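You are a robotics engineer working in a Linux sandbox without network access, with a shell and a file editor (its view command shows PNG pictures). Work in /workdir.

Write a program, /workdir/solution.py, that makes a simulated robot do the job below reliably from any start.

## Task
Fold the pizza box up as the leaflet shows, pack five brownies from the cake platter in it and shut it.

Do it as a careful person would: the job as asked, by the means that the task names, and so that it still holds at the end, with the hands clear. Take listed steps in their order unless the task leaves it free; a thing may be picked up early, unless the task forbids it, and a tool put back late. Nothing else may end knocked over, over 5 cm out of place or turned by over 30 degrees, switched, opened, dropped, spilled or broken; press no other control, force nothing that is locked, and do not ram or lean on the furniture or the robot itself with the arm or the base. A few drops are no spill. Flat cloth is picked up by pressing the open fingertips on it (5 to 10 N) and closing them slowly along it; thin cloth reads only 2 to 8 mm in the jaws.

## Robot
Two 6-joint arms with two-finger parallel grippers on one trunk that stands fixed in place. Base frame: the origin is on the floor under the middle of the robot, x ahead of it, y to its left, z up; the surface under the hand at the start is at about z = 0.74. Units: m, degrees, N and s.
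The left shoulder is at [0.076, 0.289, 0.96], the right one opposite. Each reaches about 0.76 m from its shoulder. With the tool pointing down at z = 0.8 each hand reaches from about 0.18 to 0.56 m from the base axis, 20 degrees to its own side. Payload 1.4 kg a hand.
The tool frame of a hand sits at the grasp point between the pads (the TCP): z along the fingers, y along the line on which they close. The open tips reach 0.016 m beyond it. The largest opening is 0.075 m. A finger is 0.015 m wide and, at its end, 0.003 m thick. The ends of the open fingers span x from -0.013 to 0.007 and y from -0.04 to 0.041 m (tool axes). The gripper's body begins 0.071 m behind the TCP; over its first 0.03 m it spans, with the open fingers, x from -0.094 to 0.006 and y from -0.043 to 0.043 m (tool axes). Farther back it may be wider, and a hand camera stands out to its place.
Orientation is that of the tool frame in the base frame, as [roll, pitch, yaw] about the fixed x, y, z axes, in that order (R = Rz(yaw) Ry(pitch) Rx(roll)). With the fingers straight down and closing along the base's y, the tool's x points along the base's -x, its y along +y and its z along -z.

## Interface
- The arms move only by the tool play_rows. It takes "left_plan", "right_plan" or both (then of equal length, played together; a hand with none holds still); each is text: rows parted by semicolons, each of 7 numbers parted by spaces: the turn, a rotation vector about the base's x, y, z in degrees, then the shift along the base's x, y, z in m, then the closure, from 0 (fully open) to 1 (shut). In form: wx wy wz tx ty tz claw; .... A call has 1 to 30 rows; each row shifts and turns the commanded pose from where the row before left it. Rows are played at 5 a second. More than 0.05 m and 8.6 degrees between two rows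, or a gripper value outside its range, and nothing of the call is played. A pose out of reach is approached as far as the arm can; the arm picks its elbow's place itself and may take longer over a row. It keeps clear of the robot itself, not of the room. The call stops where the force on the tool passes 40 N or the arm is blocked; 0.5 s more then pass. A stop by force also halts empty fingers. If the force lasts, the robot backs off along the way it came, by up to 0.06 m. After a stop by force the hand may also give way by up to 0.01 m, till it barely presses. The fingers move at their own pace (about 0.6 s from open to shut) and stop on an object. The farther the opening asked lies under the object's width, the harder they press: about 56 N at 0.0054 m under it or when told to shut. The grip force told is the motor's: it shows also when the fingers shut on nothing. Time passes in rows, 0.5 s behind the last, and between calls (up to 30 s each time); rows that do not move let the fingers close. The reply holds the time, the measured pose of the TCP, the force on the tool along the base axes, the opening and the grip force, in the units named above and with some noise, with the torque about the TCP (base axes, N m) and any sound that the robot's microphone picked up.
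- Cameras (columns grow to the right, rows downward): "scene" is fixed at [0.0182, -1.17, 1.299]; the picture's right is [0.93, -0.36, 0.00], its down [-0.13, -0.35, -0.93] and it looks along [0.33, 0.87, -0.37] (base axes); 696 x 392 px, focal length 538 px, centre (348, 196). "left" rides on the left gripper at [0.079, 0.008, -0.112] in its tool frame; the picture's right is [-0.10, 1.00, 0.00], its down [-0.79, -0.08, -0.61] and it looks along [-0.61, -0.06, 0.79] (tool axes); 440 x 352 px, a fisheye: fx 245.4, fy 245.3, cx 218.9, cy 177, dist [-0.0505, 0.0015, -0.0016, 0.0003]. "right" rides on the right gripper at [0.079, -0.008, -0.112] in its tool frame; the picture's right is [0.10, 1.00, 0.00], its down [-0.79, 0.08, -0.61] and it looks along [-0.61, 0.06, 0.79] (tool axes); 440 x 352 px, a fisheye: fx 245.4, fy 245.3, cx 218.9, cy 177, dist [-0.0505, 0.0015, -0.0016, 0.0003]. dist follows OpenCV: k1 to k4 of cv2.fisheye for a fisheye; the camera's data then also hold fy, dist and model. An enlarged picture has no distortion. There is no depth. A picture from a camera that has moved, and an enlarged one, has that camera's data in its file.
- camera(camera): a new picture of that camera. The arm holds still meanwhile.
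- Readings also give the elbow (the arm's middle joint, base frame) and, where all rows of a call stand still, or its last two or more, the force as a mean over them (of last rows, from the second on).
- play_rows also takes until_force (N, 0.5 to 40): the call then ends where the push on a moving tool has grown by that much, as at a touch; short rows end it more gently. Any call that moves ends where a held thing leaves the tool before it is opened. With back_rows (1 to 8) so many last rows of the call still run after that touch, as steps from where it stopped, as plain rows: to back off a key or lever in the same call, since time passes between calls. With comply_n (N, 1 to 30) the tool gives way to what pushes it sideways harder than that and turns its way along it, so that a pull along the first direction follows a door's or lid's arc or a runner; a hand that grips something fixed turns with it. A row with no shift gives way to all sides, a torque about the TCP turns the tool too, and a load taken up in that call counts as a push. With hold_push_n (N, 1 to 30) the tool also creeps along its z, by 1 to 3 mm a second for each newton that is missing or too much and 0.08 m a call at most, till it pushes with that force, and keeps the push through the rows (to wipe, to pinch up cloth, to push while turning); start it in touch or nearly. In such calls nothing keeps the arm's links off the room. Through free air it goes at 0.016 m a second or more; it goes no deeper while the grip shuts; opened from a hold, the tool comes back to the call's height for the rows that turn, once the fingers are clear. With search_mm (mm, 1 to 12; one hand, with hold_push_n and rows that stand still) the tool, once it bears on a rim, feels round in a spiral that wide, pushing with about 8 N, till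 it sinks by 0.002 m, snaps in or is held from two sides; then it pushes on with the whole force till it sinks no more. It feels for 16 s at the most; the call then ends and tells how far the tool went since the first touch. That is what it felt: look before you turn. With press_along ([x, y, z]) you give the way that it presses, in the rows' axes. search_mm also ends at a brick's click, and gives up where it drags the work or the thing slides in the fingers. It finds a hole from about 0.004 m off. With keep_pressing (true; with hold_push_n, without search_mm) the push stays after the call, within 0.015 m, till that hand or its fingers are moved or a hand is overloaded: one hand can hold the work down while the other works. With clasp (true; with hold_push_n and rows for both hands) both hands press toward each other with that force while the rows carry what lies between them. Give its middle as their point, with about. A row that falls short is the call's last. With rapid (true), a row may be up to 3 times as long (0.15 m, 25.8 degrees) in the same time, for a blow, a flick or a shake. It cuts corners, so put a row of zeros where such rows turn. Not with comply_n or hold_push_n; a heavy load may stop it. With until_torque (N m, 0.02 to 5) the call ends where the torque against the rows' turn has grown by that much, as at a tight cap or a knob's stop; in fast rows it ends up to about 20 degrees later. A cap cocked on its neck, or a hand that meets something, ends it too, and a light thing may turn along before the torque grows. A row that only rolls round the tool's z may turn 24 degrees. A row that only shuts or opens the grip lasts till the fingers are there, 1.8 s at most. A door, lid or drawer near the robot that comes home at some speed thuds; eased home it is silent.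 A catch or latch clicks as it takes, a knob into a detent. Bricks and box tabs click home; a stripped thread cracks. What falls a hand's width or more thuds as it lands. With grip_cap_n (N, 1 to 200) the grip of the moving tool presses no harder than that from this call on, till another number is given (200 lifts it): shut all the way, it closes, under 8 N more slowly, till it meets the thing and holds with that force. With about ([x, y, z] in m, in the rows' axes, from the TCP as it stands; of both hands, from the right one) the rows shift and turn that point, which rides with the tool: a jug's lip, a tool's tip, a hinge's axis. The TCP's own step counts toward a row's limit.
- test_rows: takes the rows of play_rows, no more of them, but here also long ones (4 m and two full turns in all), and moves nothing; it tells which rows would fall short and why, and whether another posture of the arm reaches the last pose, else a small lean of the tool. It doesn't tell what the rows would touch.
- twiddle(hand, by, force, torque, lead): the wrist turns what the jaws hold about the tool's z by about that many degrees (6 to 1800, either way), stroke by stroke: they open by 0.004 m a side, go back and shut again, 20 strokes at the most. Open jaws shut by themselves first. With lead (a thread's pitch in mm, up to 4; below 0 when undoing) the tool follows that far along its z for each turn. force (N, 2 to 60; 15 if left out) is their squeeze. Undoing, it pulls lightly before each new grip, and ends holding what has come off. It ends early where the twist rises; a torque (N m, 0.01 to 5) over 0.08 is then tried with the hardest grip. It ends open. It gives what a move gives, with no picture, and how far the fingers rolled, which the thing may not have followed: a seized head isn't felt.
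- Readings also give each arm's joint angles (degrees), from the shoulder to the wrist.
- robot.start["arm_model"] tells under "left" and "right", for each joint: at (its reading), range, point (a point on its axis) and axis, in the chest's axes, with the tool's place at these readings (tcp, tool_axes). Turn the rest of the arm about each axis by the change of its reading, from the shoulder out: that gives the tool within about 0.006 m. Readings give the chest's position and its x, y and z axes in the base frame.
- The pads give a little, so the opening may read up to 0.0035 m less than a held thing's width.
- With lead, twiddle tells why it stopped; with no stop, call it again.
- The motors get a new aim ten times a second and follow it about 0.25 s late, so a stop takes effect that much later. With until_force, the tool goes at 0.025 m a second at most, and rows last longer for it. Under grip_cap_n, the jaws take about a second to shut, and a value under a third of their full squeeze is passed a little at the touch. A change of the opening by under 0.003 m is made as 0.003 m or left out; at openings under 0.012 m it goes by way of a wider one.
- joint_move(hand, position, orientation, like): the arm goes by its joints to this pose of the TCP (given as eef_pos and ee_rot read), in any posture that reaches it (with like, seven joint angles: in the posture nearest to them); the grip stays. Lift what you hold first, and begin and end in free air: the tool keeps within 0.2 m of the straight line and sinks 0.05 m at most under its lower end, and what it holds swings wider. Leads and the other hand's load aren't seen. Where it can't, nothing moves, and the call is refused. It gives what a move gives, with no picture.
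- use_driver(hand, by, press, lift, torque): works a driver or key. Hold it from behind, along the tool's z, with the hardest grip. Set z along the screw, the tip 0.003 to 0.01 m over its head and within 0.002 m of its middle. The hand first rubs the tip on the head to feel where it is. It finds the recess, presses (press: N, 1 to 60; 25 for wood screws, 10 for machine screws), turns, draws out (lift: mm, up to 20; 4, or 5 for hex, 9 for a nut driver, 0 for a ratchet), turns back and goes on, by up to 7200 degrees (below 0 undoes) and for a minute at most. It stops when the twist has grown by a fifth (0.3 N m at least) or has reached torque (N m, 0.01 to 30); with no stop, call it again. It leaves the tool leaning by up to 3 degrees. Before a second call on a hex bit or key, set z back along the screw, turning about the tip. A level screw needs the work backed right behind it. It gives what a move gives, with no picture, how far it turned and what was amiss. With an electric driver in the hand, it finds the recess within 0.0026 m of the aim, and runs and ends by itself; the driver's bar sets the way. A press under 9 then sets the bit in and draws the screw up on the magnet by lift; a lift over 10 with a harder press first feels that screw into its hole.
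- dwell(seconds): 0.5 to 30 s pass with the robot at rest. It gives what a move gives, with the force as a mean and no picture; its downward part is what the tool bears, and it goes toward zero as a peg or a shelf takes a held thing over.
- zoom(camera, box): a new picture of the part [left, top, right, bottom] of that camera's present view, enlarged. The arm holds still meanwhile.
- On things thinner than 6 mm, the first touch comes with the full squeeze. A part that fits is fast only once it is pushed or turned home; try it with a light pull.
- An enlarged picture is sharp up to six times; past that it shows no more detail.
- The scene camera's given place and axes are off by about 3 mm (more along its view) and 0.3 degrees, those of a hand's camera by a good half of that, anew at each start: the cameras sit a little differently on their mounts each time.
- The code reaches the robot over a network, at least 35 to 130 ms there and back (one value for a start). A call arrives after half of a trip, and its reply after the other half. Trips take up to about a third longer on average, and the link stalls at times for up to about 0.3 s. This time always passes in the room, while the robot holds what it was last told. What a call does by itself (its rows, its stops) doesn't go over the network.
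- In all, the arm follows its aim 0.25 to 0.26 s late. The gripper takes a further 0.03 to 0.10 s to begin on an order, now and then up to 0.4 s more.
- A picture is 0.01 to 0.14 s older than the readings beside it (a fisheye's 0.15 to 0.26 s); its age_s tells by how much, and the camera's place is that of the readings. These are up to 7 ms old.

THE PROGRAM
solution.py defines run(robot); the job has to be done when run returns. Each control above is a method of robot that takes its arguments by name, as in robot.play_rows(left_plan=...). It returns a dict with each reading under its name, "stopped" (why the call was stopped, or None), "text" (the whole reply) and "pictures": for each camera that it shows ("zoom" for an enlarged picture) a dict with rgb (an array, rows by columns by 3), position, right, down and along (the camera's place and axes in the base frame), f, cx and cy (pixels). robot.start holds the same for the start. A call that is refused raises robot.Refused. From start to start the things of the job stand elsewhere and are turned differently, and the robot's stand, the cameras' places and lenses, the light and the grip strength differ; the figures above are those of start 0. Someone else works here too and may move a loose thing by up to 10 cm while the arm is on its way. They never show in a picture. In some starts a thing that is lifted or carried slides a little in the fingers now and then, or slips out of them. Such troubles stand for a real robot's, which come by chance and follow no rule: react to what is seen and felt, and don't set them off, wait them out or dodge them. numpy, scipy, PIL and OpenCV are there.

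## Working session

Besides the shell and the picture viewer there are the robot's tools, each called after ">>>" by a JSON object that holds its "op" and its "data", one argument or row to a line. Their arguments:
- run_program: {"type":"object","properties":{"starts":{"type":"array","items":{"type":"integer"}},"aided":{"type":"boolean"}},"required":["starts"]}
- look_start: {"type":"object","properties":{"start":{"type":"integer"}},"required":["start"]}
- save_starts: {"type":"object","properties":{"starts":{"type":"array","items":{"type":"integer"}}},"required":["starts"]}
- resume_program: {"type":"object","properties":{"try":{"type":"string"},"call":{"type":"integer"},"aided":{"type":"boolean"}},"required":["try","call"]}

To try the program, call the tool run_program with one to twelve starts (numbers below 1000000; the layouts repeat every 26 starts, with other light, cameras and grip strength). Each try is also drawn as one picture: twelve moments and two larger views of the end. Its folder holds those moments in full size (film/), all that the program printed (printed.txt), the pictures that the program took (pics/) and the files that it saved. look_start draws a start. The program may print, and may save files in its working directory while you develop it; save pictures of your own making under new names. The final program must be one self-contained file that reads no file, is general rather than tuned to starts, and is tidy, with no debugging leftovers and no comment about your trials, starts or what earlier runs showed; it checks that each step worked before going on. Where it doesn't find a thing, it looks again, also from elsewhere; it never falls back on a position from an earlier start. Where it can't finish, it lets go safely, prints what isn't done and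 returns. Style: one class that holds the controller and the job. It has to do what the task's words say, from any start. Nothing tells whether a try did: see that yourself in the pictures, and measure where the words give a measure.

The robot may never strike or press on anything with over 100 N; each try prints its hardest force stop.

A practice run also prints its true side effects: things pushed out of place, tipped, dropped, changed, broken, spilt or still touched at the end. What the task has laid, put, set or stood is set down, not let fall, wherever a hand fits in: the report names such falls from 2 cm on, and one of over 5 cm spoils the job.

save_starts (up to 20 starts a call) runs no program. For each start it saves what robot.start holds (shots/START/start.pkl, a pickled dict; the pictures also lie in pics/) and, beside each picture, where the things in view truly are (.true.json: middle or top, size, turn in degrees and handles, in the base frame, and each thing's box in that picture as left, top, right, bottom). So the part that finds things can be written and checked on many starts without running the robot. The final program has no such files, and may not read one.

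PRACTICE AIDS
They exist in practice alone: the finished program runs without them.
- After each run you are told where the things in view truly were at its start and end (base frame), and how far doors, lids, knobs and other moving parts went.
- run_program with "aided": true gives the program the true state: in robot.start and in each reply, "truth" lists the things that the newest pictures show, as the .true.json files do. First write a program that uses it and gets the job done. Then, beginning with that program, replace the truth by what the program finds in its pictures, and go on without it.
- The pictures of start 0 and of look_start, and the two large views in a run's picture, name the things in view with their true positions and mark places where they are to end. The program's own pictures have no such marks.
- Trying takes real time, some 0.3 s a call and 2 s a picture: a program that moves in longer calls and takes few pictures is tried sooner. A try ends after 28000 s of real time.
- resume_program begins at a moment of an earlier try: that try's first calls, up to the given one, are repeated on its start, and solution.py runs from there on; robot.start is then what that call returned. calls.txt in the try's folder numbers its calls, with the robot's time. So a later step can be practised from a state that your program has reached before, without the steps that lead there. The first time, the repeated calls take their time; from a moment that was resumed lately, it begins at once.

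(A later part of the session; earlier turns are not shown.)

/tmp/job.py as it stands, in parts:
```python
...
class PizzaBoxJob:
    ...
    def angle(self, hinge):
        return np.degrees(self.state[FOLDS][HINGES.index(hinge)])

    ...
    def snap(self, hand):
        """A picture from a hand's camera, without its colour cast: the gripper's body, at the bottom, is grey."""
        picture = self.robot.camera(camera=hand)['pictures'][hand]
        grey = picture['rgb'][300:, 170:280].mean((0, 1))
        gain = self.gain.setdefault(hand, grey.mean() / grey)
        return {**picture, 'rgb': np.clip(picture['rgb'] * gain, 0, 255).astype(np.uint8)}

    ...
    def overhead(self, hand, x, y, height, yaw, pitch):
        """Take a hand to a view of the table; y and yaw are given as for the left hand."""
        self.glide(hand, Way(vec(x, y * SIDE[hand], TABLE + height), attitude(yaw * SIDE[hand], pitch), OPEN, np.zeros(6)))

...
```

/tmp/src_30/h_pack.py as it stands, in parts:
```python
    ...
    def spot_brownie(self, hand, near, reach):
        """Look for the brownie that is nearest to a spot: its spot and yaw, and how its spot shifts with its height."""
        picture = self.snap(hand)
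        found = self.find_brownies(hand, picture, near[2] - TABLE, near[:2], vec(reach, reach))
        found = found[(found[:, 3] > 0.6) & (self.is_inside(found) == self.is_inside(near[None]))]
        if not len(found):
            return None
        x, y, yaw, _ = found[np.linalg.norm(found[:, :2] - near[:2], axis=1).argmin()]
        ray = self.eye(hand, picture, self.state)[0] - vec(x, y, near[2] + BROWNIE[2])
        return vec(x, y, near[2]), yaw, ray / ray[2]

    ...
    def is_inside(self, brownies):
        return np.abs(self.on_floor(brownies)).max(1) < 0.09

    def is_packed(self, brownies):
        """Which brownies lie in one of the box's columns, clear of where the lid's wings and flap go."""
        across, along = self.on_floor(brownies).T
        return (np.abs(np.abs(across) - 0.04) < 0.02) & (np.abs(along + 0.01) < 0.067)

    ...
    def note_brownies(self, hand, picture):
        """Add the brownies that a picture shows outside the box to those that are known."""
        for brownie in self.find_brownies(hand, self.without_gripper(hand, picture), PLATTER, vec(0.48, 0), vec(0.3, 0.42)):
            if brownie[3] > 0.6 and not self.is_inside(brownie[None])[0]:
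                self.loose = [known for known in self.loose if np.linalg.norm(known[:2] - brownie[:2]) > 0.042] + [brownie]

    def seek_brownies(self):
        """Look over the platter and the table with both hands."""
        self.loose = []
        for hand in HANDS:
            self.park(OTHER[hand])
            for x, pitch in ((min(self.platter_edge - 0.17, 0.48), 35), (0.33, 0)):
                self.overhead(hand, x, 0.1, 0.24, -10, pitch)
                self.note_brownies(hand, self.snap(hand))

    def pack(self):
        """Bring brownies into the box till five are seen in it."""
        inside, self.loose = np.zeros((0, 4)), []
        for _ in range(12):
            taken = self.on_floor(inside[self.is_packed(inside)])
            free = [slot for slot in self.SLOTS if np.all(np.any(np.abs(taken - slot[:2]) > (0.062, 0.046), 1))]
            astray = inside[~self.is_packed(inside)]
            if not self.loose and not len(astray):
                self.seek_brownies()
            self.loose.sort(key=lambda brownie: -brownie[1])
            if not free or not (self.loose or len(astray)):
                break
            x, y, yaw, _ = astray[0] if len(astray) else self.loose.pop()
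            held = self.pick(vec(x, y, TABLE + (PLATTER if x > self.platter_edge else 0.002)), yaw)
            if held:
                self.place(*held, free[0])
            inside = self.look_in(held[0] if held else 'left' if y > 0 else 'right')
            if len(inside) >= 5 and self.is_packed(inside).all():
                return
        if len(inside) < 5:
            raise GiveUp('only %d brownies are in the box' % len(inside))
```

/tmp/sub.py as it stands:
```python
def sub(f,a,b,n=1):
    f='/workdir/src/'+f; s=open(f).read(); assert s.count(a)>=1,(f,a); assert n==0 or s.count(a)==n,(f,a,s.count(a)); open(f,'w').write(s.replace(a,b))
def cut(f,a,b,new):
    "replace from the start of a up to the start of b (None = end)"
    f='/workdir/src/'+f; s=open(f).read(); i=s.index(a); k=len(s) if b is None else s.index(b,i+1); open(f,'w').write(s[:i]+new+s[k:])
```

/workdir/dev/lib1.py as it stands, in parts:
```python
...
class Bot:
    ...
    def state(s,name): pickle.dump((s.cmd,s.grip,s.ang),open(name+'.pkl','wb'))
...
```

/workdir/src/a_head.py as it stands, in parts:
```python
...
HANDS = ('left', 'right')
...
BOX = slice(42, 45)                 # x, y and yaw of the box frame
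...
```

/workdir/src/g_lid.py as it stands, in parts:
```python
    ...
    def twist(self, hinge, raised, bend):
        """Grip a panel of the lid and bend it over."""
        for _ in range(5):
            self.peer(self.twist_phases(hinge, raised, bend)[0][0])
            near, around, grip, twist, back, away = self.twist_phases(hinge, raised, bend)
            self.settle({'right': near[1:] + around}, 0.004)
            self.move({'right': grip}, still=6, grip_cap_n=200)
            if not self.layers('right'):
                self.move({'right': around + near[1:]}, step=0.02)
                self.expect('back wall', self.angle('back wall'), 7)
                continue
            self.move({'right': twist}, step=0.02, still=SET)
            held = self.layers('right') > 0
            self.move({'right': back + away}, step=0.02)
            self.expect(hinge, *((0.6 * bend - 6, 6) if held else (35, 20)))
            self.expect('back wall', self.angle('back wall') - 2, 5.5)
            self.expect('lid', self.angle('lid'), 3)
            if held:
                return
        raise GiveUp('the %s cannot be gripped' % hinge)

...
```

```bash
cd /workdir; cat > /tmp/p3.py <<'E'
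exec(open('/tmp/sub.py').read())
sub('g_lid.py',"self.angle('back wall') - 2, 5.5)","self.angle('back wall') - 2, 4.9)")
cut('h_pack.py','    def seek_brownies(','    def pack(','''    def seek_brownies(self):
        """Look over the platter and the table with both hands; if no brownie shows, look along the box's sides, too."""
        self.loose, middle = [], self.state[BOX][0]
        for views in ([(min(self.platter_edge - 0.17, 0.48), 0.1, 0.24, -10, 35), (0.33, 0.1, 0.24, -10, 0)],
                      [(middle + 0.14, 0.19, 0.2, -80, 0), (max(middle - 0.12, 0.27), 0.22, 0.2, -80, 0)]):
            for hand, view in product(HANDS, views):
                self.overhead(hand, *view)
                self.note_brownies(hand, self.snap(hand))
            if self.loose:
                return

''')
sub('h_pack.py',"found = found[(found[:, 3] > 0.6) & (self.is_inside(found) == self.is_inside(near[None]))]","found = found[(found[:, 3] > 0.6) & (self.is_inside(found) == self.is_inside(near[None])) & ~self.is_packed(found)]")
sub('h_pack.py',"astray = inside[~self.is_packed(inside)]","astray = inside[~self.is_packed(inside) & (inside[:, 3] > 0.6)]")
sub('h_pack.py',"if len(inside) >= 5 and self.is_packed(inside).all():","if self.is_packed(inside).sum() >= 5:")
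E
python3 /tmp/p3.py; cat src/i_shut.py; cat /tmp/e.py; dev/mk.sh /tmp/e.py; time python3 /tmp/l6.py
```

```text
    # ------------------------------------------------------------ shutting the lid

    def shut_phases(self, across, pitch):
        """Waypoints to come behind the lid, to stand it up, to lead its wings and then its flap in, to press it down
        and to come away."""
        rest, bent, at = self.angle('back wall'), self.angle('lid'), partial(self.lid_way, across, pitch)
        over = [at(*step, push=2) for step in ((92, 28, 0.13, 58), (92, 42, 0.12, 50), (92, 55, 0.11, 40), (90, 71, 0.105, 30))
                if sum(step[:2]) > min(rest + bent, 150)]
        if rest + bent < 60:                               # the hand comes under the lid as low as the table lets it
            come = [at(19, 0, 0.225, 72, 0.03), at(19, 0, 0.165, 72, 0.011)]
            rise = [at(*step, push=1) for step in ((30, 0, 0.165, 72), *self.RISE)] + [at(90, 9, 0.14, 64, push=0.5)]
        else:
            come, rise = [at(rest, bent, 0.12, np.interp(rest + bent, (100, 160), (64, 32)), off) for off in (0.06, 0.02)], []
        return [come, rise, over, [at(90, bent, 0.105, lean, push=2) for bent, lean in ((75, 28), (79, 26), (84, 24))],
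                [at(90, 90, 0.105, 22, push=push) for push in (3, 8)], [at(90, 90, 0.105, 22, off) for off in (0.004, 0.03, 0.12)]]

    def lid_path(self, across, pitch):
        return [way for phase in self.shut_phases(across, pitch) for way in phase[:1] + phase[-1:]]

    def in_front(self, *steps):
        """Waypoints of the left hand's shut fingers in front of the box, from steps of y and z in mm and their lean."""
        return {'left': [self.way(vec(0, y, z) / 1000, turn(X, -lean) @ attitude(), 0) for y, z, lean in steps]}

    def lower_lid(self, higher):
        """Push the lid over with the right hand, while the left one steadies the box and then tucks the flap in,
        so many mm higher than usual. If the flap lands on the front wall, it is pushed in deeper."""
        lying = self.angle('back wall') + self.angle('lid') < 60
        self.park('right')
        if lying:
            self.take_box(28, 0.03)
            place = vec(max(0.35, self.table_edge + 0.08), 0.15, 0)
            if np.linalg.norm((place - self.state[BOX]) * [1, 0.8, 0.2]) > 0.015:
                self.slide('left', place)
            self.hold_still(12, 28)
        choice = self.easiest([Choice(60 * abs(across) + 0.1 * pitch, 'right', partial(self.lid_path, across, pitch))
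                               for across, pitch in product((0, 0.025, 0.05, -0.03, -0.06), (0, 12, 24))], False)
        come, rise, over, tuck, press, away = self.shut_phases(*choice.phases.args)
        self.glide('right', lifted(come[0], 0.12 * lying))
        if not self.settle({'right': come}, 0.005) and self.miss('right', come[-1]) > 0.02:
            raise GiveUp('the lid is out of reach')
        if lying:
            self.move({'right': rise}, step=0.016, still=1)
            self.leave_box(28, 0.03)
        self.settle(self.in_front((125, 70, 38), (112, 27, 38)), 0.004, step=0.02)
        self.move(self.in_front((106, 27, 38)), step=0.01)
        self.move({'right': over}, step=0.012, still=1)
        self.move(self.in_front((135, 35, 38), (140, 80, 45)), step=0.02)
        for depth in (79, 73, 67):
            self.settle(self.in_front((130, 110 + higher, 55)), 0.003, step=0.02)
            self.move(self.in_front((103, 94 + higher, 55), (depth, 80 + higher, 55)), step=0.008, still=1)
            self.move({'right': tuck, **self.in_front((depth, 72, 55), (depth + 2, 66, 55), (90, 63, 55))}, step=0.005, still=2)
            self.move(self.in_front((130, 76, 55)), step=0.025)
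            self.move({'right': press[:1]}, step=0.01, still=2)
            if self.in_box('right', TIP)[0][2] < 0.066:
                self.move({'right': press}, step=0.01, still=SET)
                break
            self.move({'right': over[-1:]}, step=0.01, still=2)
        self.settle({'right': away, **self.in_front((200, 150, 30))}, 0.03, step=0.012)
        self.disturb(0.008, 3)

    def shut(self):
        """Shut the lid till it is seen to lie level, with the brownies hidden."""
        for higher in (0, -6, 6, 0):
            self.lower_lid(higher)
            self.park('right')
            picture = self.inspect({'back wall': (88, 4), 'lid': (80, 12)})
            showing = np.sum(self.find_brownies('left', picture, CARD, self.state[BOX][:2], vec(0.07, 0.07))[:, 3] > 0.65)
            if showing < 2 and self.angle('back wall') + self.angle('lid') > 171:
                return
            for hinge, lying, ajar in (('back wall', 22, 62), ('lid', 0, 50)):
                self.expect(hinge, lying if showing > 3 else ajar, 4)
        raise GiveUp('the lid does not stay shut')

    # ------------------------------------------------------------ the whole job

    def retire(self):
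        """Let go of the box and take both hands out of the way."""
        self.move({'right': [self.aim['right']._replace(width=OPEN, wrench=np.zeros(6))]} if self.holding else
                  {hand: [self.aim[hand]] for hand in HANDS}, still=1, grip_cap_n=200)
        if self.holding:
            self.settle({'right': [lifted(self.aim['right'], 0.05)]}, 0.03)
            self.park('right')
            self.reset(TILT, 0, 0)
            self.leave_box()
        self.let_go()
        for hand in HANDS:
            self.park(hand)

    def steps(self):
        return [('find the blank and the brownies', self.survey), ('fold the sides up', self.fold_sides),
                ('stand the sides upright', self.flatten_sides), ('fold the ears in', self.fold_ears),
                ('roll the front wall over the ears', self.fold_front_wall),
                ('crease the back wall, the wings and the flap', self.fold_lid), ('pack five brownies', self.pack),
                ('shut the lid', self.shut)]

    def run(self):
        steps = self.steps()
        try:
            while steps:
                steps[0][1]()
                del steps[0]
        except (GiveUp, self.robot.Refused) as trouble:
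            print('Stopped: %s. Not done: %s.' % (trouble, '; '.join(name for name, _ in steps)))
        self.retire()
class Exp(Dev):
    def FINGERTIP(s, h): return -s.width(h) / 2 * Y * (h == 'left' and s.stage == 4)
    def roll(s):
        s.rolls = getattr(s, 'rolls', 0) + 1
        if s.rolls > 3: raise GiveUp('three rolls failed')
        r = super().roll(); s.mark('roll'); return r
def run(robot): main(robot, lambda j: j.go(), retire=True, cls=Exp)
FW90 WT88 IW92 BW89 L91 FL89 fS91 fFE90 fBE89 fW94 nS91 nFE90 nBE89 nW95 t407 real42
FW90 WT88 IW92 BW89 L91 FL88 fS91 fFE90 fBE89 fW95 nS91 nFE90 nBE89 nW94 t420 real44
real	0m45.174s
user	1m26.232s
sys	0m0.265s
```

```bash
cd /workdir; grep -E "fold_ear|brace|tuck|let_go|arrange" /tmp/rep/l1.txt | cut -c1-150 | head -24
```

```text
PLAN arrange:930 s12 - r far back ear 172 0 cpu0.0
#1 t3 arrange:935 B370,-0,0.0 FW=90 WT=89 IW=90 fS=91 fFE=90 fBE=85 nS=91 nFE=90 nBE=85 |r 75,-120,111 w0.0 g42 F0,1,-1 
#2 t3 arrange:936  SEE r ok 0.94 227  est 370,0,0.1 FW~91(90)±1 WT~91(89)±2 IW~90(90)±2 fS~91(91)±1 fFE~88(90)±2 fBE~85(85)±2 nS~90(91)±2 nFE~92(90)±2
#3 t6 brace:1014  |l -23,54,18 w0.0 g42 F-0,0,-0 
#4 t7 brace:1014  |l -15,52,25 w0.0 g42 F-1,1,-2 
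#5 t9 brace:1015 B370,0,-0.0  |l -17,53,4 w0.0 g42 F-3,4,20 
#6 t9 brace:1021  SEE r ok 0.99 175  est 370,0,0.1 FW~91(90)±2 WT~91(89)±2 IW~90(90)±2 fS~91(91)±1 fFE~88(90)±2 fBE~85(85)±2 nS~90(91)±2 nFE~91(90)±2 
#7 t11 fold_ear:1258  |r 75,-122,70 w0.0 g42 F-1,-1,0 
#8 t13 fold_ear:1259 B370,0,0.0 fBE=131 |r 54,-81,31 w0.0 g42 F-1,-1,-2  right hand out of reach, approached as far as the arm can: row 10 (row 10: it
#9 t14 fold_ear:1260 fBE=134 |r 54,-80,31 w0.0 g42 F-1,-2,1  right hand out of reach, approached as far as the arm can: row 1 (row 1: it would meet th
#10 t16 fold_ear:1260 fBE=91 |r 44,-107,105 w0.0 g42 F-3,0,-1 
#11 t16 fold_ear:1264  SEE r ok 0.98 162  est 370,0,-0.0 FW~91(90)±2 WT~91(88)±3 IW~90(90)±3 fS~91(91)±1 fFE~88(90)±3 fBE~93(91)±4 nS~89(91)±3 nFE~91(
PLAN arrange:930 s12 - r near back ear 172 0 cpu0.0
#12 t17 arrange:935  |r -74,-121,109 w0.0 g42 F-1,-0,0 
#13 t17 arrange:936  SEE r ok 0.96 202  est 371,0,-0.2 FW~91(90)±1 WT~91(88)±3 IW~90(90)±3 fS~91(91)±1 fFE~88(90)±3 fBE~93(91)±4 nS~88(91)±1 nFE~89(90
#14 t19 fold_ear:1258  |r -77,-121,68 w0.0 g42 F-0,1,1 
#15 t21 fold_ear:1259 nBE=125 |r -51,-81,31 w0.0 g42 F-1,0,-2  right hand out of reach, approached as far as the arm can: row 9 (row 9: it would meet 
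#16 t22 fold_ear:1260  |r -52,-81,31 w0.0 g42 F-3,0,-1  right hand out of reach, approached as far as the arm can: row 1 (row 1: it would meet the oth
#17 t24 fold_ear:1260 nBE=91 |r -47,-109,109 w0.0 g42 F-0,1,0 
#18 t24 fold_ear:1264  SEE r ok 0.96 222  est 372,0,-0.3 FW~91(90)±1 WT~91(88)±3 IW~90(90)±3 fS~91(91)±1 fFE~88(90)±3 fBE~93(90)±4 nS~87(91)±1 nFE~87(
PLAN arrange:930 s12 - r near back ear 172 0 cpu0.0
#19 t25 arrange:935 fBE=90 |r -72,-120,110 w0.0 g42 F-1,0,1 
#20 t25 arrange:936  SEE r ok 0.97 206  est 372,0,-0.3 FW~91(90)±1 WT~91(88)±3 IW~90(90)±3 fS~91(91)±1 fFE~88(90)±3 fBE~93(90)±4 nS~87(91)±1 nFE~86(90
#21 t26 fold_ear:1258  |r -76,-123,67 w0.0 g42 F1,-1,-0 
```

>>> {"op": "run_program", "data": {
  "starts": [61,64,77,80,82,84,85,86,87,88,89,90],
  "aided": true
}}

```text
start 61: the program ran to its end; ended at 836 s after 404 calls; force stops 3, the hardest at 52 N; side effects: none; picture: runs/098_start61/film.png
truly, at the start (base frame, m): pizza box middle [0.357, 0.06, 0.741], turned -178.0 degrees; brownie middle [0.565, 0.055, 0.757], turned -91.0 degrees; pizza box inside top [0.357, 0.059, 0.743], turned -178.0 degrees; brownie middle [0.564, 0.133, 0.757], turned -92.0 degrees; brownie middle [0.565, -0.1, 0.757], turned -87.0 degrees; brownie middle [0.566, -0.022, 0.757], turned -88.0 degrees; brownie middle [0.566, 0.21, 0.757], turned -87.0 degrees; pizza box right back ear middle [0.24, -0.071, 0.741], turned to 0.0 degrees (shut 90.0, open 0.0); pizza box right lid wing middle [0.255, -0.197, 0.741], turned to 0.0 degrees (shut 90.0, open 0.0); pizza box back wall middle [0.362, -0.067, 0.741], turned to -0.0 degrees (shut 90.0, open 0.0); pizza box right side middle [0.235, 0.055, 0.741], turned to 0.0 degrees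 (shut 90.0, open 0.0); pizza box lid middle [0.367, -0.189, 0.741], turned to 0.0 degrees (shut 90.0, open 0.0); pizza box inner wall middle [0.349, 0.245, 0.741], turned to 0.0 degrees (shut 90.0, open 0.0); pizza box left back ear middle [0.484, -0.061, 0.741], turned to 0.0 degrees (shut 90.0, open 0.0); pizza box left lid wing middle [0.479, -0.188, 0.741], turned to 0.0 degrees (shut 90.0, open 0.0); pizza box lid flap middle [0.372, -0.306, 0.741], turned to 0.0 degrees (shut 90.0, open 0.0)
truly, at the end (base frame, m): pizza box wall top middle [0.357, 0.244, 0.793], turned to 85.0 degrees (shut 90.0, open 0.0); pizza box front wall middle [0.357, 0.247, 0.767], turned to 89.5 degrees (shut 90.0, open 0.0); pizza box inner wall middle [0.357, 0.24, 0.768], turned to 94.2 degrees (shut 90.0, open 0.0); pizza box lid middle [0.354, 0.141, 0.789], turned to 91.4 degrees (shut 90.0, open 0.0); pizza box right side middle [0.258, 0.148, 0.767], turned to 89.5 degrees (shut 90.0, open 0.0); pizza box right lid wing middle [0.262, 0.146, 0.769], turned to 88.0 degrees (shut 90.0, open 0.0); pizza box left side middle [0.451, 0.143, 0.767], turned to 90.6 degrees (shut 90.0, open 0.0); yellow t-shirt middle [0.673, 0.509, 0.773], its own corners (two of the hem, then the upper outer ends) [[0.658, 0.466, 0.741], [0.653, 0.52, 0.741], [0.654, 0.608, 0.741], [0.725, 0.464, 0.741]], the middle of its top edge [0.675, 0.539, 0.797], 19% lying open
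truly, parts that move: pizza box right back ear turns from 90 (shut) to 0 (open) degrees: 0 at the start, -78.2 to 172 on the way, 102.4 at the end; pizza box right lid wing turns from 90 (shut) to 0 (open) degrees: 0 at the start, 0 to 147.6 on the way, 88 at the end; pizza box back wall turns from 90 (shut) to 0 (open) degrees: -0 at the start, -1.5 to 90.9 on the way, 90.5 at the end; pizza box right side turns from 90 (shut) to 0 (open) degrees: 0 at the start, 0 to 160.9 on the way, 89.5 at the end; pizza box lid turns from 90 (shut) to 0 (open) degrees: 0 at the start, -3.7 to 91.6 on the way, 91.4 at the end; pizza box inner wall turns from 90 (shut) to 0 (open) degrees: 0 at the start, 0 to 137.8 on the way, 94.2 at the end; pizza box left back ear turns from 90 (shut) to 0 (open) degrees: 0 at the start, -65.7 to 172 on the way, 102.6 at the end; pizza box left lid wing turns from 90 (shut) to 0 (open) degrees: 0 at the start, 0 to 159.4 on the way, 93.6 at the end
stage1 #17 t24; stage2 #79 t158; stage3 #100 t199; stage4 #136 t275; roll #172 t369; stage5 #187 t395; stage6 #270 t606; stage7 #376 t772; stage8 #402 t832; MARK stop #402 t832 nBE=102 nW=88 BW=90 nS=90 L=91 IW=94 fBE=103 fW=94 FL=89 WT=85 nFE=90 FW=90 fFE=90 fS=91; MARK end #404 t836 nBE=102 nW=88 BW=90 nS=90 L=91 IW=94 fBE=103 fW=94 FL=89 WT=85 nFE=90 FW=90 fFE=90 fS=91;

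start 64: the program ran to its end; ended at 1215 s after 583 calls; force stops 2, the hardest at 53 N; side effects: none; picture: runs/098_start64/film.png
truly, at the start (base frame, m): pizza box middle [0.377, 0.054, 0.741], turned -174.0 degrees; brownie middle [0.566, 0.21, 0.757], turned -87.0 degrees; pizza box inside top [0.377, 0.052, 0.743], turned -174.0 degrees; brownie middle [0.564, 0.133, 0.757], turned -92.0 degrees; brownie middle [0.566, -0.022, 0.757], turned -88.0 degrees; brownie middle [0.565, -0.1, 0.757], turned -87.0 degrees; brownie middle [0.565, 0.055, 0.757], turned -91.0 degrees; pizza box wall top middle [0.361, 0.209, 0.741], turned to -0.0 degrees (shut 90.0, open 0.0); pizza box inner wall middle [0.358, 0.238, 0.741], turned to 0.0 degrees (shut 90.0, open 0.0); pizza box front wall middle [0.364, 0.181, 0.741], turned to -0.0 degrees (shut 90.0, open 0.0); pizza box right back ear middle [0.268, -0.084, 0.741], turned to 0.0 degrees (shut 90.0, open 0.0); pizza box back wall middle [0.389, -0.073, 0.741], turned to -0.0 degrees (shut 90.0, open 0.0); pizza box right front ear middle [0.243, 0.169, 0.741], turned to -0.0 degrees (shut 90.0, open 0.0); pizza box right lid wing middle [0.29, -0.209, 0.741], turned to 0.0 degrees (shut 90.0, open 0.0); pizza box lid middle [0.401, -0.194, 0.741], turned to 0.0 degrees (shut 90.0, open 0.0); pizza box left front ear middle [0.485, 0.193, 0.741], turned to -0.0 degrees (shut 90.0, open 0.0)
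truly, at the end (base frame, m): pizza box middle [0.393, 0.238, 0.741], turned 179.0 degrees; brownie middle [0.427, 0.18, 0.753], turned 0.0 degrees; pizza box inside top [0.393, 0.236, 0.743], turned 179.0 degrees; brownie middle [0.349, 0.181, 0.753], turned 1.0 degrees; brownie middle [0.437, 0.228, 0.753], turned 179.0 degrees; brownie middle [0.35, 0.229, 0.753], turned -179.0 degrees; brownie middle [0.439, 0.277, 0.753], turned 178.0 degrees; pizza box wall top middle [0.395, 0.336, 0.793], turned to 80.0 degrees (shut 90.0, open 0.0); pizza box front wall middle [0.395, 0.339, 0.767], turned to 89.5 degrees (shut 90.0, open 0.0); pizza box inner wall middle [0.395, 0.332, 0.769], turned to 99.1 degrees (shut 90.0, open 0.0); pizza box right side middle [0.296, 0.239, 0.767], turned to 89.2 degrees (shut 90.0, open 0.0); pizza box left side middle [0.49, 0.236, 0.767], turned to 88.6 degrees (shut 90.0, open 0.0); pizza box right back ear middle [0.322, 0.147, 0.767], turned to 103.0 degrees (shut 90.0, open 0.0); pizza box right lid wing middle [0.299, 0.065, 0.871], turned to 92.5 degrees (shut 90.0, open 0.0); pizza box left back ear middle [0.461, 0.145, 0.768], turned to 103.0 degrees (shut 90.0, open 0.0); pizza box back wall middle [0.391, 0.117, 0.758], turned to 40.3 degrees (shut 90.0, open 0.0)
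truly, parts that move: pizza box wall top turns from 90 (shut) to 0 (open) degrees: -0 at the start, -0.2 to 89.8 on the way, 80 at the end; pizza box inner wall turns from 90 (shut) to 0 (open) degrees: 0 at the start, 0 to 139.7 on the way, 99.1 at the end; pizza box front wall turns from 90 (shut) to 0 (open) degrees: -0 at the start, -0.1 to 90.6 on the way, 89.5 at the end; pizza box right back ear turns from 90 (shut) to 0 (open) degrees: 0 at the start, -74.4 to 172 on the way, 103 at the end; pizza box back wall turns from 90 (shut) to 0 (open) degrees: -0 at the start, -1.5 to 91.2 on the way, 40.3 at the end; pizza box right front ear turns from 90 (shut) to 0 (open) degrees: -0 at the start, -74.4 to 136.9 on the way, 89.6 at the end; pizza box right lid wing turns from 90 (shut) to 0 (open) degrees: 0 at the start, 0 to 157.6 on the way, 92.5 at the end; pizza box lid turns from 90 (shut) to 0 (open) degrees: 0 at the start, -2.2 to 40.6 on the way, 27.5 at the end
stage1 #17 t24; stage2 #85 t168; stage3 #122 t243; stage4 #174 t349; roll #221 t453; stage5 #233 t483; stage6 #317 t692; stage7 #426 t867; GIVEUP the lid does not stay shut
MARK stop #581 t1209 WT=80 IW=99 FW=90 nBE=103 BW=40 nFE=90 nW=92 L=28 fFE=90 nS=89 FL=78 fS=89 fW=74 fBE=103; MARK end #583 t1215 WT=80 IW=99 FW=90 nBE=103 BW=40 nFE=90 nW=92 L=28 fFE=90 nS=89 FL=78 fS=89 fW=74 fBE=103;

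start 77: the program ran to its end; ended at 948 s after 485 calls; force stops 9, the hardest at 48 N; side effects: brownie was let fall 3 cm into its place; picture: runs/098_start77/film.png
truly, at the start (base frame, m): pizza box middle [0.44, -0.189, 0.741], turned -170.0 degrees; brownie middle [0.666, -0.222, 0.757], turned -88.0 degrees; pizza box inside top [0.44, -0.19, 0.743], turned -170.0 degrees; brownie middle [0.665, -0.3, 0.757], turned -87.0 degrees; brownie middle [0.665, -0.145, 0.757], turned -91.0 degrees; brownie middle [0.666, 0.01, 0.757], turned -87.0 degrees; brownie middle [0.664, -0.067, 0.757], turned -92.0 degrees; pizza box right side middle [0.32, -0.211, 0.741], turned to 0.0 degrees (shut 90.0, open 0.0); pizza box right back ear middle [0.343, -0.335, 0.741], turned to 0.0 degrees (shut 90.0, open 0.0); pizza box right front ear middle [0.297, -0.085, 0.741], turned to -0.0 degrees (shut 90.0, open 0.0); pizza box back wall middle [0.463, -0.314, 0.741], turned to -0.0 degrees (shut 90.0, open 0.0); pizza box front wall middle [0.417, -0.063, 0.741], turned to -0.0 degrees (shut 90.0, open 0.0); pizza box wall top middle [0.412, -0.035, 0.741], turned to -0.0 degrees (shut 90.0, open 0.0); pizza box right lid wing middle [0.375, -0.457, 0.741], turned to 0.0 degrees (shut 90.0, open 0.0); pizza box inner wall middle [0.407, -0.007, 0.741], turned to 0.0 degrees (shut 90.0, open 0.0); pizza box left side middle [0.56, -0.167, 0.741], turned to 0.0 degrees (shut 90.0, open 0.0)
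truly, at the end (base frame, m): pizza box middle [0.369, 0.117, 0.741], turned 179.0 degrees; brownie middle [0.404, 0.07, 0.753], turned -1.0 degrees; pizza box inside top [0.368, 0.115, 0.743], turned 179.0 degrees; brownie middle [0.339, 0.099, 0.753], turned -1.0 degrees; brownie middle [0.414, 0.126, 0.753], turned -1.0 degrees; brownie middle [0.414, 0.174, 0.753], turned -1.0 degrees; brownie middle [0.587, 0.066, 0.75], turned -60.0 degrees; pizza box lid flap middle [0.363, -0.199, 0.868], turned to 77.0 degrees (shut 90.0, open 0.0); pizza box wall top middle [0.37, 0.215, 0.793], turned to 85.9 degrees (shut 90.0, open 0.0); pizza box front wall middle [0.37, 0.219, 0.767], turned to 89.5 degrees (shut 90.0, open 0.0); pizza box inner wall middle [0.37, 0.212, 0.768], turned to 93.2 degrees (shut 90.0, open 0.0); pizza box right lid wing middle [0.273, -0.111, 0.824], turned to 91.9 degrees (shut 90.0, open 0.0); pizza box lid middle [0.364, -0.118, 0.805], turned to 2.8 degrees (shut 90.0, open 0.0); pizza box right side middle [0.272, 0.119, 0.767], turned to 89.2 degrees (shut 90.0, open 0.0); pizza box left lid wing middle [0.455, -0.114, 0.824], turned to 93.0 degrees (shut 90.0, open 0.0); pizza box left side middle [0.465, 0.115, 0.767], turned to 90.0 degrees (shut 90.0, open 0.0)
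truly, parts that move: pizza box right side turns from 90 (shut) to 0 (open) degrees: 0 at the start, 0 to 160.5 on the way, 89.2 at the end; pizza box right back ear turns from 90 (shut) to 0 (open) degrees: 0 at the start, -77 to 172 on the way, 102.9 at the end; pizza box right front ear turns from 90 (shut) to 0 (open) degrees: -0 at the start, -77.1 to 134.1 on the way, 89.6 at the end; pizza box back wall turns from 90 (shut) to 0 (open) degrees: -0 at the start, -0.7 to 23.6 on the way, 23.6 at the end; pizza box front wall turns from 90 (shut) to 0 (open) degrees: -0 at the start, -0 to 90.7 on the way, 89.5 at the end; pizza box wall top turns from 90 (shut) to 0 (open) degrees: -0 at the start, -0.3 to 89.9 on the way, 85.9 at the end; pizza box right lid wing turns from 90 (shut) to 0 (open) degrees: 0 at the start, 0 to 155.9 on the way, 91.9 at the end; pizza box inner wall turns from 90 (shut) to 0 (open) degrees: 0 at the start, 0 to 138 on the way, 93.2 at the end
stage1 #17 t23; stage2 #109 t215; stage3 #128 t257; stage4 #162 t331; roll #194 t417; stage5 #227 t485; stage6 #305 t694; GIVEUP only 4 brownies are in the box
MARK stop #483 t944 nS=89 nBE=103 nFE=90 BW=24 FW=90 WT=86 nW=92 IW=93 fS=90 L=3 FL=77 fW=93 fBE=103 fFE=90; MARK end #485 t948 nS=89 nBE=103 nFE=90 BW=24 FW=90 WT=86 nW=92 IW=93 fS=90 L=3 FL=77 fW=93 fBE=103 fFE=90;

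start 80: the program ran to its end; ended at 844 s after 410 calls; force stops 4, the hardest at 58 N; side effects: none; picture: runs/098_start80/film.png
truly, at the start (base frame, m): pizza box middle [0.351, -0.021, 0.741], turned 173.0 degrees; brownie middle [0.563, -0.164, 0.757], turned -88.0 degrees; pizza box inside top [0.351, -0.023, 0.743], turned 173.0 degrees; brownie middle [0.562, 0.069, 0.757], turned -87.0 degrees; brownie middle [0.562, -0.086, 0.757], turned -91.0 degrees; brownie middle [0.562, -0.241, 0.757], turned -87.0 degrees; brownie middle [0.561, -0.009, 0.757], turned -92.0 degrees; pizza box back wall middle [0.335, -0.148, 0.741], turned to -0.0 degrees (shut 90.0, open 0.0); pizza box right side middle [0.23, -0.006, 0.741], turned to 0.0 degrees (shut 90.0, open 0.0); pizza box right back ear middle [0.214, -0.132, 0.741], turned to 0.0 degrees (shut 90.0, open 0.0); pizza box right front ear middle [0.246, 0.12, 0.741], turned to -0.0 degrees (shut 90.0, open 0.0); pizza box lid middle [0.32, -0.269, 0.741], turned to 0.0 degrees (shut 90.0, open 0.0); pizza box right lid wing middle [0.208, -0.258, 0.741], turned to 0.0 degrees (shut 90.0, open 0.0); pizza box front wall middle [0.367, 0.105, 0.741], turned to -0.0 degrees (shut 90.0, open 0.0); pizza box wall top middle [0.371, 0.134, 0.741], turned to -0.0 degrees (shut 90.0, open 0.0); pizza box left back ear middle [0.456, -0.162, 0.741], turned to 0.0 degrees (shut 90.0, open 0.0)
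truly, at the end (base frame, m): pizza box wall top middle [0.338, 0.245, 0.793], turned to 85.1 degrees (shut 90.0, open 0.0); pizza box front wall middle [0.338, 0.248, 0.767], turned to 89.5 degrees (shut 90.0, open 0.0); pizza box inner wall middle [0.338, 0.241, 0.768], turned to 94.1 degrees (shut 90.0, open 0.0); pizza box lid flap middle [0.338, 0.236, 0.765], turned to 86.2 degrees (shut 90.0, open 0.0); pizza box lid middle [0.338, 0.139, 0.789], turned to 93.7 degrees (shut 90.0, open 0.0); pizza box right side middle [0.242, 0.146, 0.767], turned to 89.7 degrees (shut 90.0, open 0.0); pizza box right lid wing middle [0.247, 0.142, 0.769], turned to 92.1 degrees (shut 90.0, open 0.0); pizza box left side middle [0.434, 0.146, 0.767], turned to 90.7 degrees (shut 90.0, open 0.0); folded teal t-shirt middle [0.665, -0.429, 0.771], turned -89.0 degrees; folded blue t-shirt middle [0.675, -0.425, 0.75], turned -91.0 degrees
truly, parts that move: pizza box back wall turns from 90 (shut) to 0 (open) degrees: -0 at the start, -1.4 to 90.9 on the way, 90.9 at the end; pizza box right side turns from 90 (shut) to 0 (open) degrees: 0 at the start, 0 to 160.3 on the way, 89.7 at the end; pizza box right back ear turns from 90 (shut) to 0 (open) degrees: 0 at the start, -76.1 to 172 on the way, 102.4 at the end; pizza box right front ear turns from 90 (shut) to 0 (open) degrees: -0 at the start, -76.1 to 134.3 on the way, 89.6 at the end; pizza box lid turns from 90 (shut) to 0 (open) degrees: 0 at the start, -7.5 to 93.8 on the way, 93.7 at the end; pizza box right lid wing turns from 90 (shut) to 0 (open) degrees: 0 at the start, 0 to 156.9 on the way, 92.1 at the end; pizza box front wall turns from 90 (shut) to 0 (open) degrees: -0 at the start, -0.1 to 90.7 on the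 way, 89.5 at the end; pizza box wall top turns from 90 (shut) to 0 (open) degrees: -0 at the start, -1.2 to 88.6 on the way, 85.1 at the end
stage1 #17 t22; stage2 #90 t165; stage3 #108 t203; stage4 #142 t276; roll #182 t371; stage5 #197 t404; stage6 #277 t611; stage7 #381 t779; stage8 #408 t840; MARK stop #408 t840 BW=91 nS=90 nBE=102 nFE=90 L=94 nW=92 FW=90 WT=85 fBE=103 FL=86 IW=94 fW=93 fS=91 fFE=90; MARK end #410 t844 BW=91 nS=90 nBE=102 nFE=90 L=94 nW=92 FW=90 WT=85 fBE=103 FL=86 IW=94 fW=93 fS=91 fFE=90;

start 82: the program ran to its end; ended at 868 s after 426 calls; force stops 7, the hardest at 46 N; side effects: none; picture: runs/098_start82/film.png
truly, at the start (base frame, m): pizza box middle [0.474, 0.182, 0.741], turned 177.0 degrees; brownie middle [0.665, -0.1, 0.757], turned -87.0 degrees; pizza box inside top [0.474, 0.181, 0.743], turned 177.0 degrees; brownie middle [0.666, -0.022, 0.757], turned -88.0 degrees; brownie middle [0.665, 0.055, 0.757], turned -91.0 degrees; brownie middle [0.664, 0.133, 0.757], turned -92.0 degrees; brownie middle [0.666, 0.21, 0.757], turned -87.0 degrees; pizza box right side middle [0.352, 0.188, 0.741], turned to 0.0 degrees (shut 90.0, open 0.0); pizza box right back ear middle [0.346, 0.062, 0.741], turned to 0.0 degrees (shut 90.0, open 0.0); pizza box right front ear middle [0.359, 0.316, 0.741], turned to -0.0 degrees (shut 90.0, open 0.0); pizza box back wall middle [0.468, 0.055, 0.741], turned to -0.0 degrees (shut 90.0, open 0.0); pizza box right lid wing middle [0.35, -0.065, 0.741], turned to 0.0 degrees (shut 90.0, open 0.0); pizza box front wall middle [0.48, 0.309, 0.741], turned to -0.0 degrees (shut 90.0, open 0.0); pizza box wall top middle [0.482, 0.338, 0.741], turned to -0.0 degrees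 (shut 90.0, open 0.0); pizza box lid middle [0.462, -0.067, 0.741], turned to 0.0 degrees (shut 90.0, open 0.0); pizza box inner wall middle [0.483, 0.367, 0.741], turned to 0.0 degrees (shut 90.0, open 0.0)
truly, at the end (base frame, m): pizza box wall top middle [0.364, 0.259, 0.793], turned to 84.1 degrees (shut 90.0, open 0.0); pizza box front wall middle [0.364, 0.262, 0.767], turned to 89.5 degrees (shut 90.0, open 0.0); pizza box inner wall middle [0.364, 0.255, 0.768], turned to 95.0 degrees (shut 90.0, open 0.0); pizza box lid flap middle [0.364, 0.25, 0.765], turned to 85.7 degrees (shut 90.0, open 0.0); pizza box lid middle [0.364, 0.153, 0.789], turned to 94.1 degrees (shut 90.0, open 0.0); pizza box right side middle [0.267, 0.16, 0.767], turned to 89.6 degrees (shut 90.0, open 0.0); pizza box right lid wing middle [0.272, 0.156, 0.769], turned to 91.9 degrees (shut 90.0, open 0.0); pizza box left side middle [0.46, 0.16, 0.767], turned to 90.2 degrees (shut 90.0, open 0.0)
truly, parts that move: pizza box right side turns from 90 (shut) to 0 (open) degrees: 0 at the start, 0 to 160.4 on the way, 89.6 at the end; pizza box right back ear turns from 90 (shut) to 0 (open) degrees: 0 at the start, -76.6 to 172 on the way, 99.7 at the end; pizza box right front ear turns from 90 (shut) to 0 (open) degrees: -0 at the start, -76.7 to 136.7 on the way, 89.6 at the end; pizza box back wall turns from 90 (shut) to 0 (open) degrees: -0 at the start, -0.8 to 90.8 on the way, 90.8 at the end; pizza box right lid wing turns from 90 (shut) to 0 (open) degrees: 0 at the start, 0 to 156.5 on the way, 91.9 at the end; pizza box front wall turns from 90 (shut) to 0 (open) degrees: -0 at the start, -0 to 90.7 on the way, 89.5 at the end; pizza box wall top turns from 90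 (shut) to 0 (open) degrees: -0 at the start, -0.1 to 90 on the way, 84.1 at the end; pizza box lid turns from 90 (shut) to 0 (open) degrees: 0 at the start, -1.8 to 94.1 on the way, 94.1 at the end
stage1 #17 t22; stage2 #86 t168; stage3 #105 t209; stage4 #141 t284; roll #177 t371; stage5 #204 t422; stage6 #288 t631; stage7 #398 t803; stage8 #424 t864; MARK stop #424 t864 nS=90 nBE=100 nFE=90 BW=91 nW=92 FW=90 WT=84 L=94 IW=95 FL=86 fBE=99 fS=90 fFE=90 fW=94; MARK end #426 t868 nS=90 nBE=100 nFE=90 BW=91 nW=92 FW=90 WT=84 L=94 IW=95 FL=86 fBE=99 fS=90 fFE=90 fW=94;

start 84: the program ran to its end; ended at 887 s after 418 calls; force stops 4, the hardest at 46 N; side effects: none; picture: runs/098_start84/film.png
truly, at the start (base frame, m): pizza box middle [0.28, -0.1, 0.741], turned -169.0 degrees; brownie middle [0.515, -0.095, 0.757], turned -91.0 degrees; pizza box inside top [0.28, -0.102, 0.743], turned -169.0 degrees; brownie middle [0.514, -0.017, 0.757], turned -92.0 degrees; brownie middle [0.516, 0.06, 0.757], turned -87.0 degrees; brownie middle [0.515, -0.25, 0.757], turned -87.0 degrees; brownie middle [0.516, -0.172, 0.757], turned -88.0 degrees; pizza box wall top middle [0.249, 0.053, 0.741], turned to -0.0 degrees (shut 90.0, open 0.0); pizza box inner wall middle [0.244, 0.081, 0.741], turned to 0.0 degrees (shut 90.0, open 0.0); pizza box front wall middle [0.255, 0.025, 0.741], turned to -0.0 degrees (shut 90.0, open 0.0); pizza box left front ear middle [0.375, 0.049, 0.741], turned to -0.0 degrees (shut 90.0, open 0.0); pizza box right front ear middle [0.135, 0.001, 0.741], turned to -0.0 degrees (shut 90.0, open 0.0); pizza box back wall middle [0.305, -0.225, 0.741], turned to -0.0 degrees (shut 90.0, open 0.0); pizza box left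 side middle [0.4, -0.076, 0.741], turned to 0.0 degrees (shut 90.0, open 0.0); pizza box right back ear middle [0.185, -0.248, 0.741], turned to 0.0 degrees (shut 90.0, open 0.0); pizza box right side middle [0.16, -0.124, 0.741], turned to 0.0 degrees (shut 90.0, open 0.0)
truly, at the end (base frame, m): pizza box wall top middle [0.372, 0.245, 0.793], turned to 87.4 degrees (shut 90.0, open 0.0); pizza box front wall middle [0.373, 0.248, 0.767], turned to 89.4 degrees (shut 90.0, open 0.0); pizza box inner wall middle [0.372, 0.241, 0.768], turned to 91.8 degrees (shut 90.0, open 0.0); pizza box lid flap middle [0.372, 0.236, 0.765], turned to 85.9 degrees (shut 90.0, open 0.0); pizza box lid middle [0.369, 0.139, 0.789], turned to 94.0 degrees (shut 90.0, open 0.0); pizza box right side middle [0.273, 0.149, 0.767], turned to 89.8 degrees (shut 90.0, open 0.0); pizza box right lid wing middle [0.279, 0.145, 0.769], turned to 93.3 degrees (shut 90.0, open 0.0); folded teal t-shirt middle [0.615, -0.43, 0.771], turned -89.0 degrees; yellow t-shirt middle [0.623, 0.359, 0.773], its own corners (two of the hem, then the upper outer ends) [[0.608, 0.316, 0.741], [0.603, 0.37, 0.741], [0.604, 0.458, 0.741], [0.675, 0.314, 0.741]], the middle of its top edge [0.625, 0.389, 0.797], 19% lying open; folded blue t-shirt middle [0.625, -0.426, 0.75], turned -91.0 degrees; pizza box left side middle [0.466, 0.143, 0.767], turned to 90.5 degrees (shut 90.0, open 0.0)
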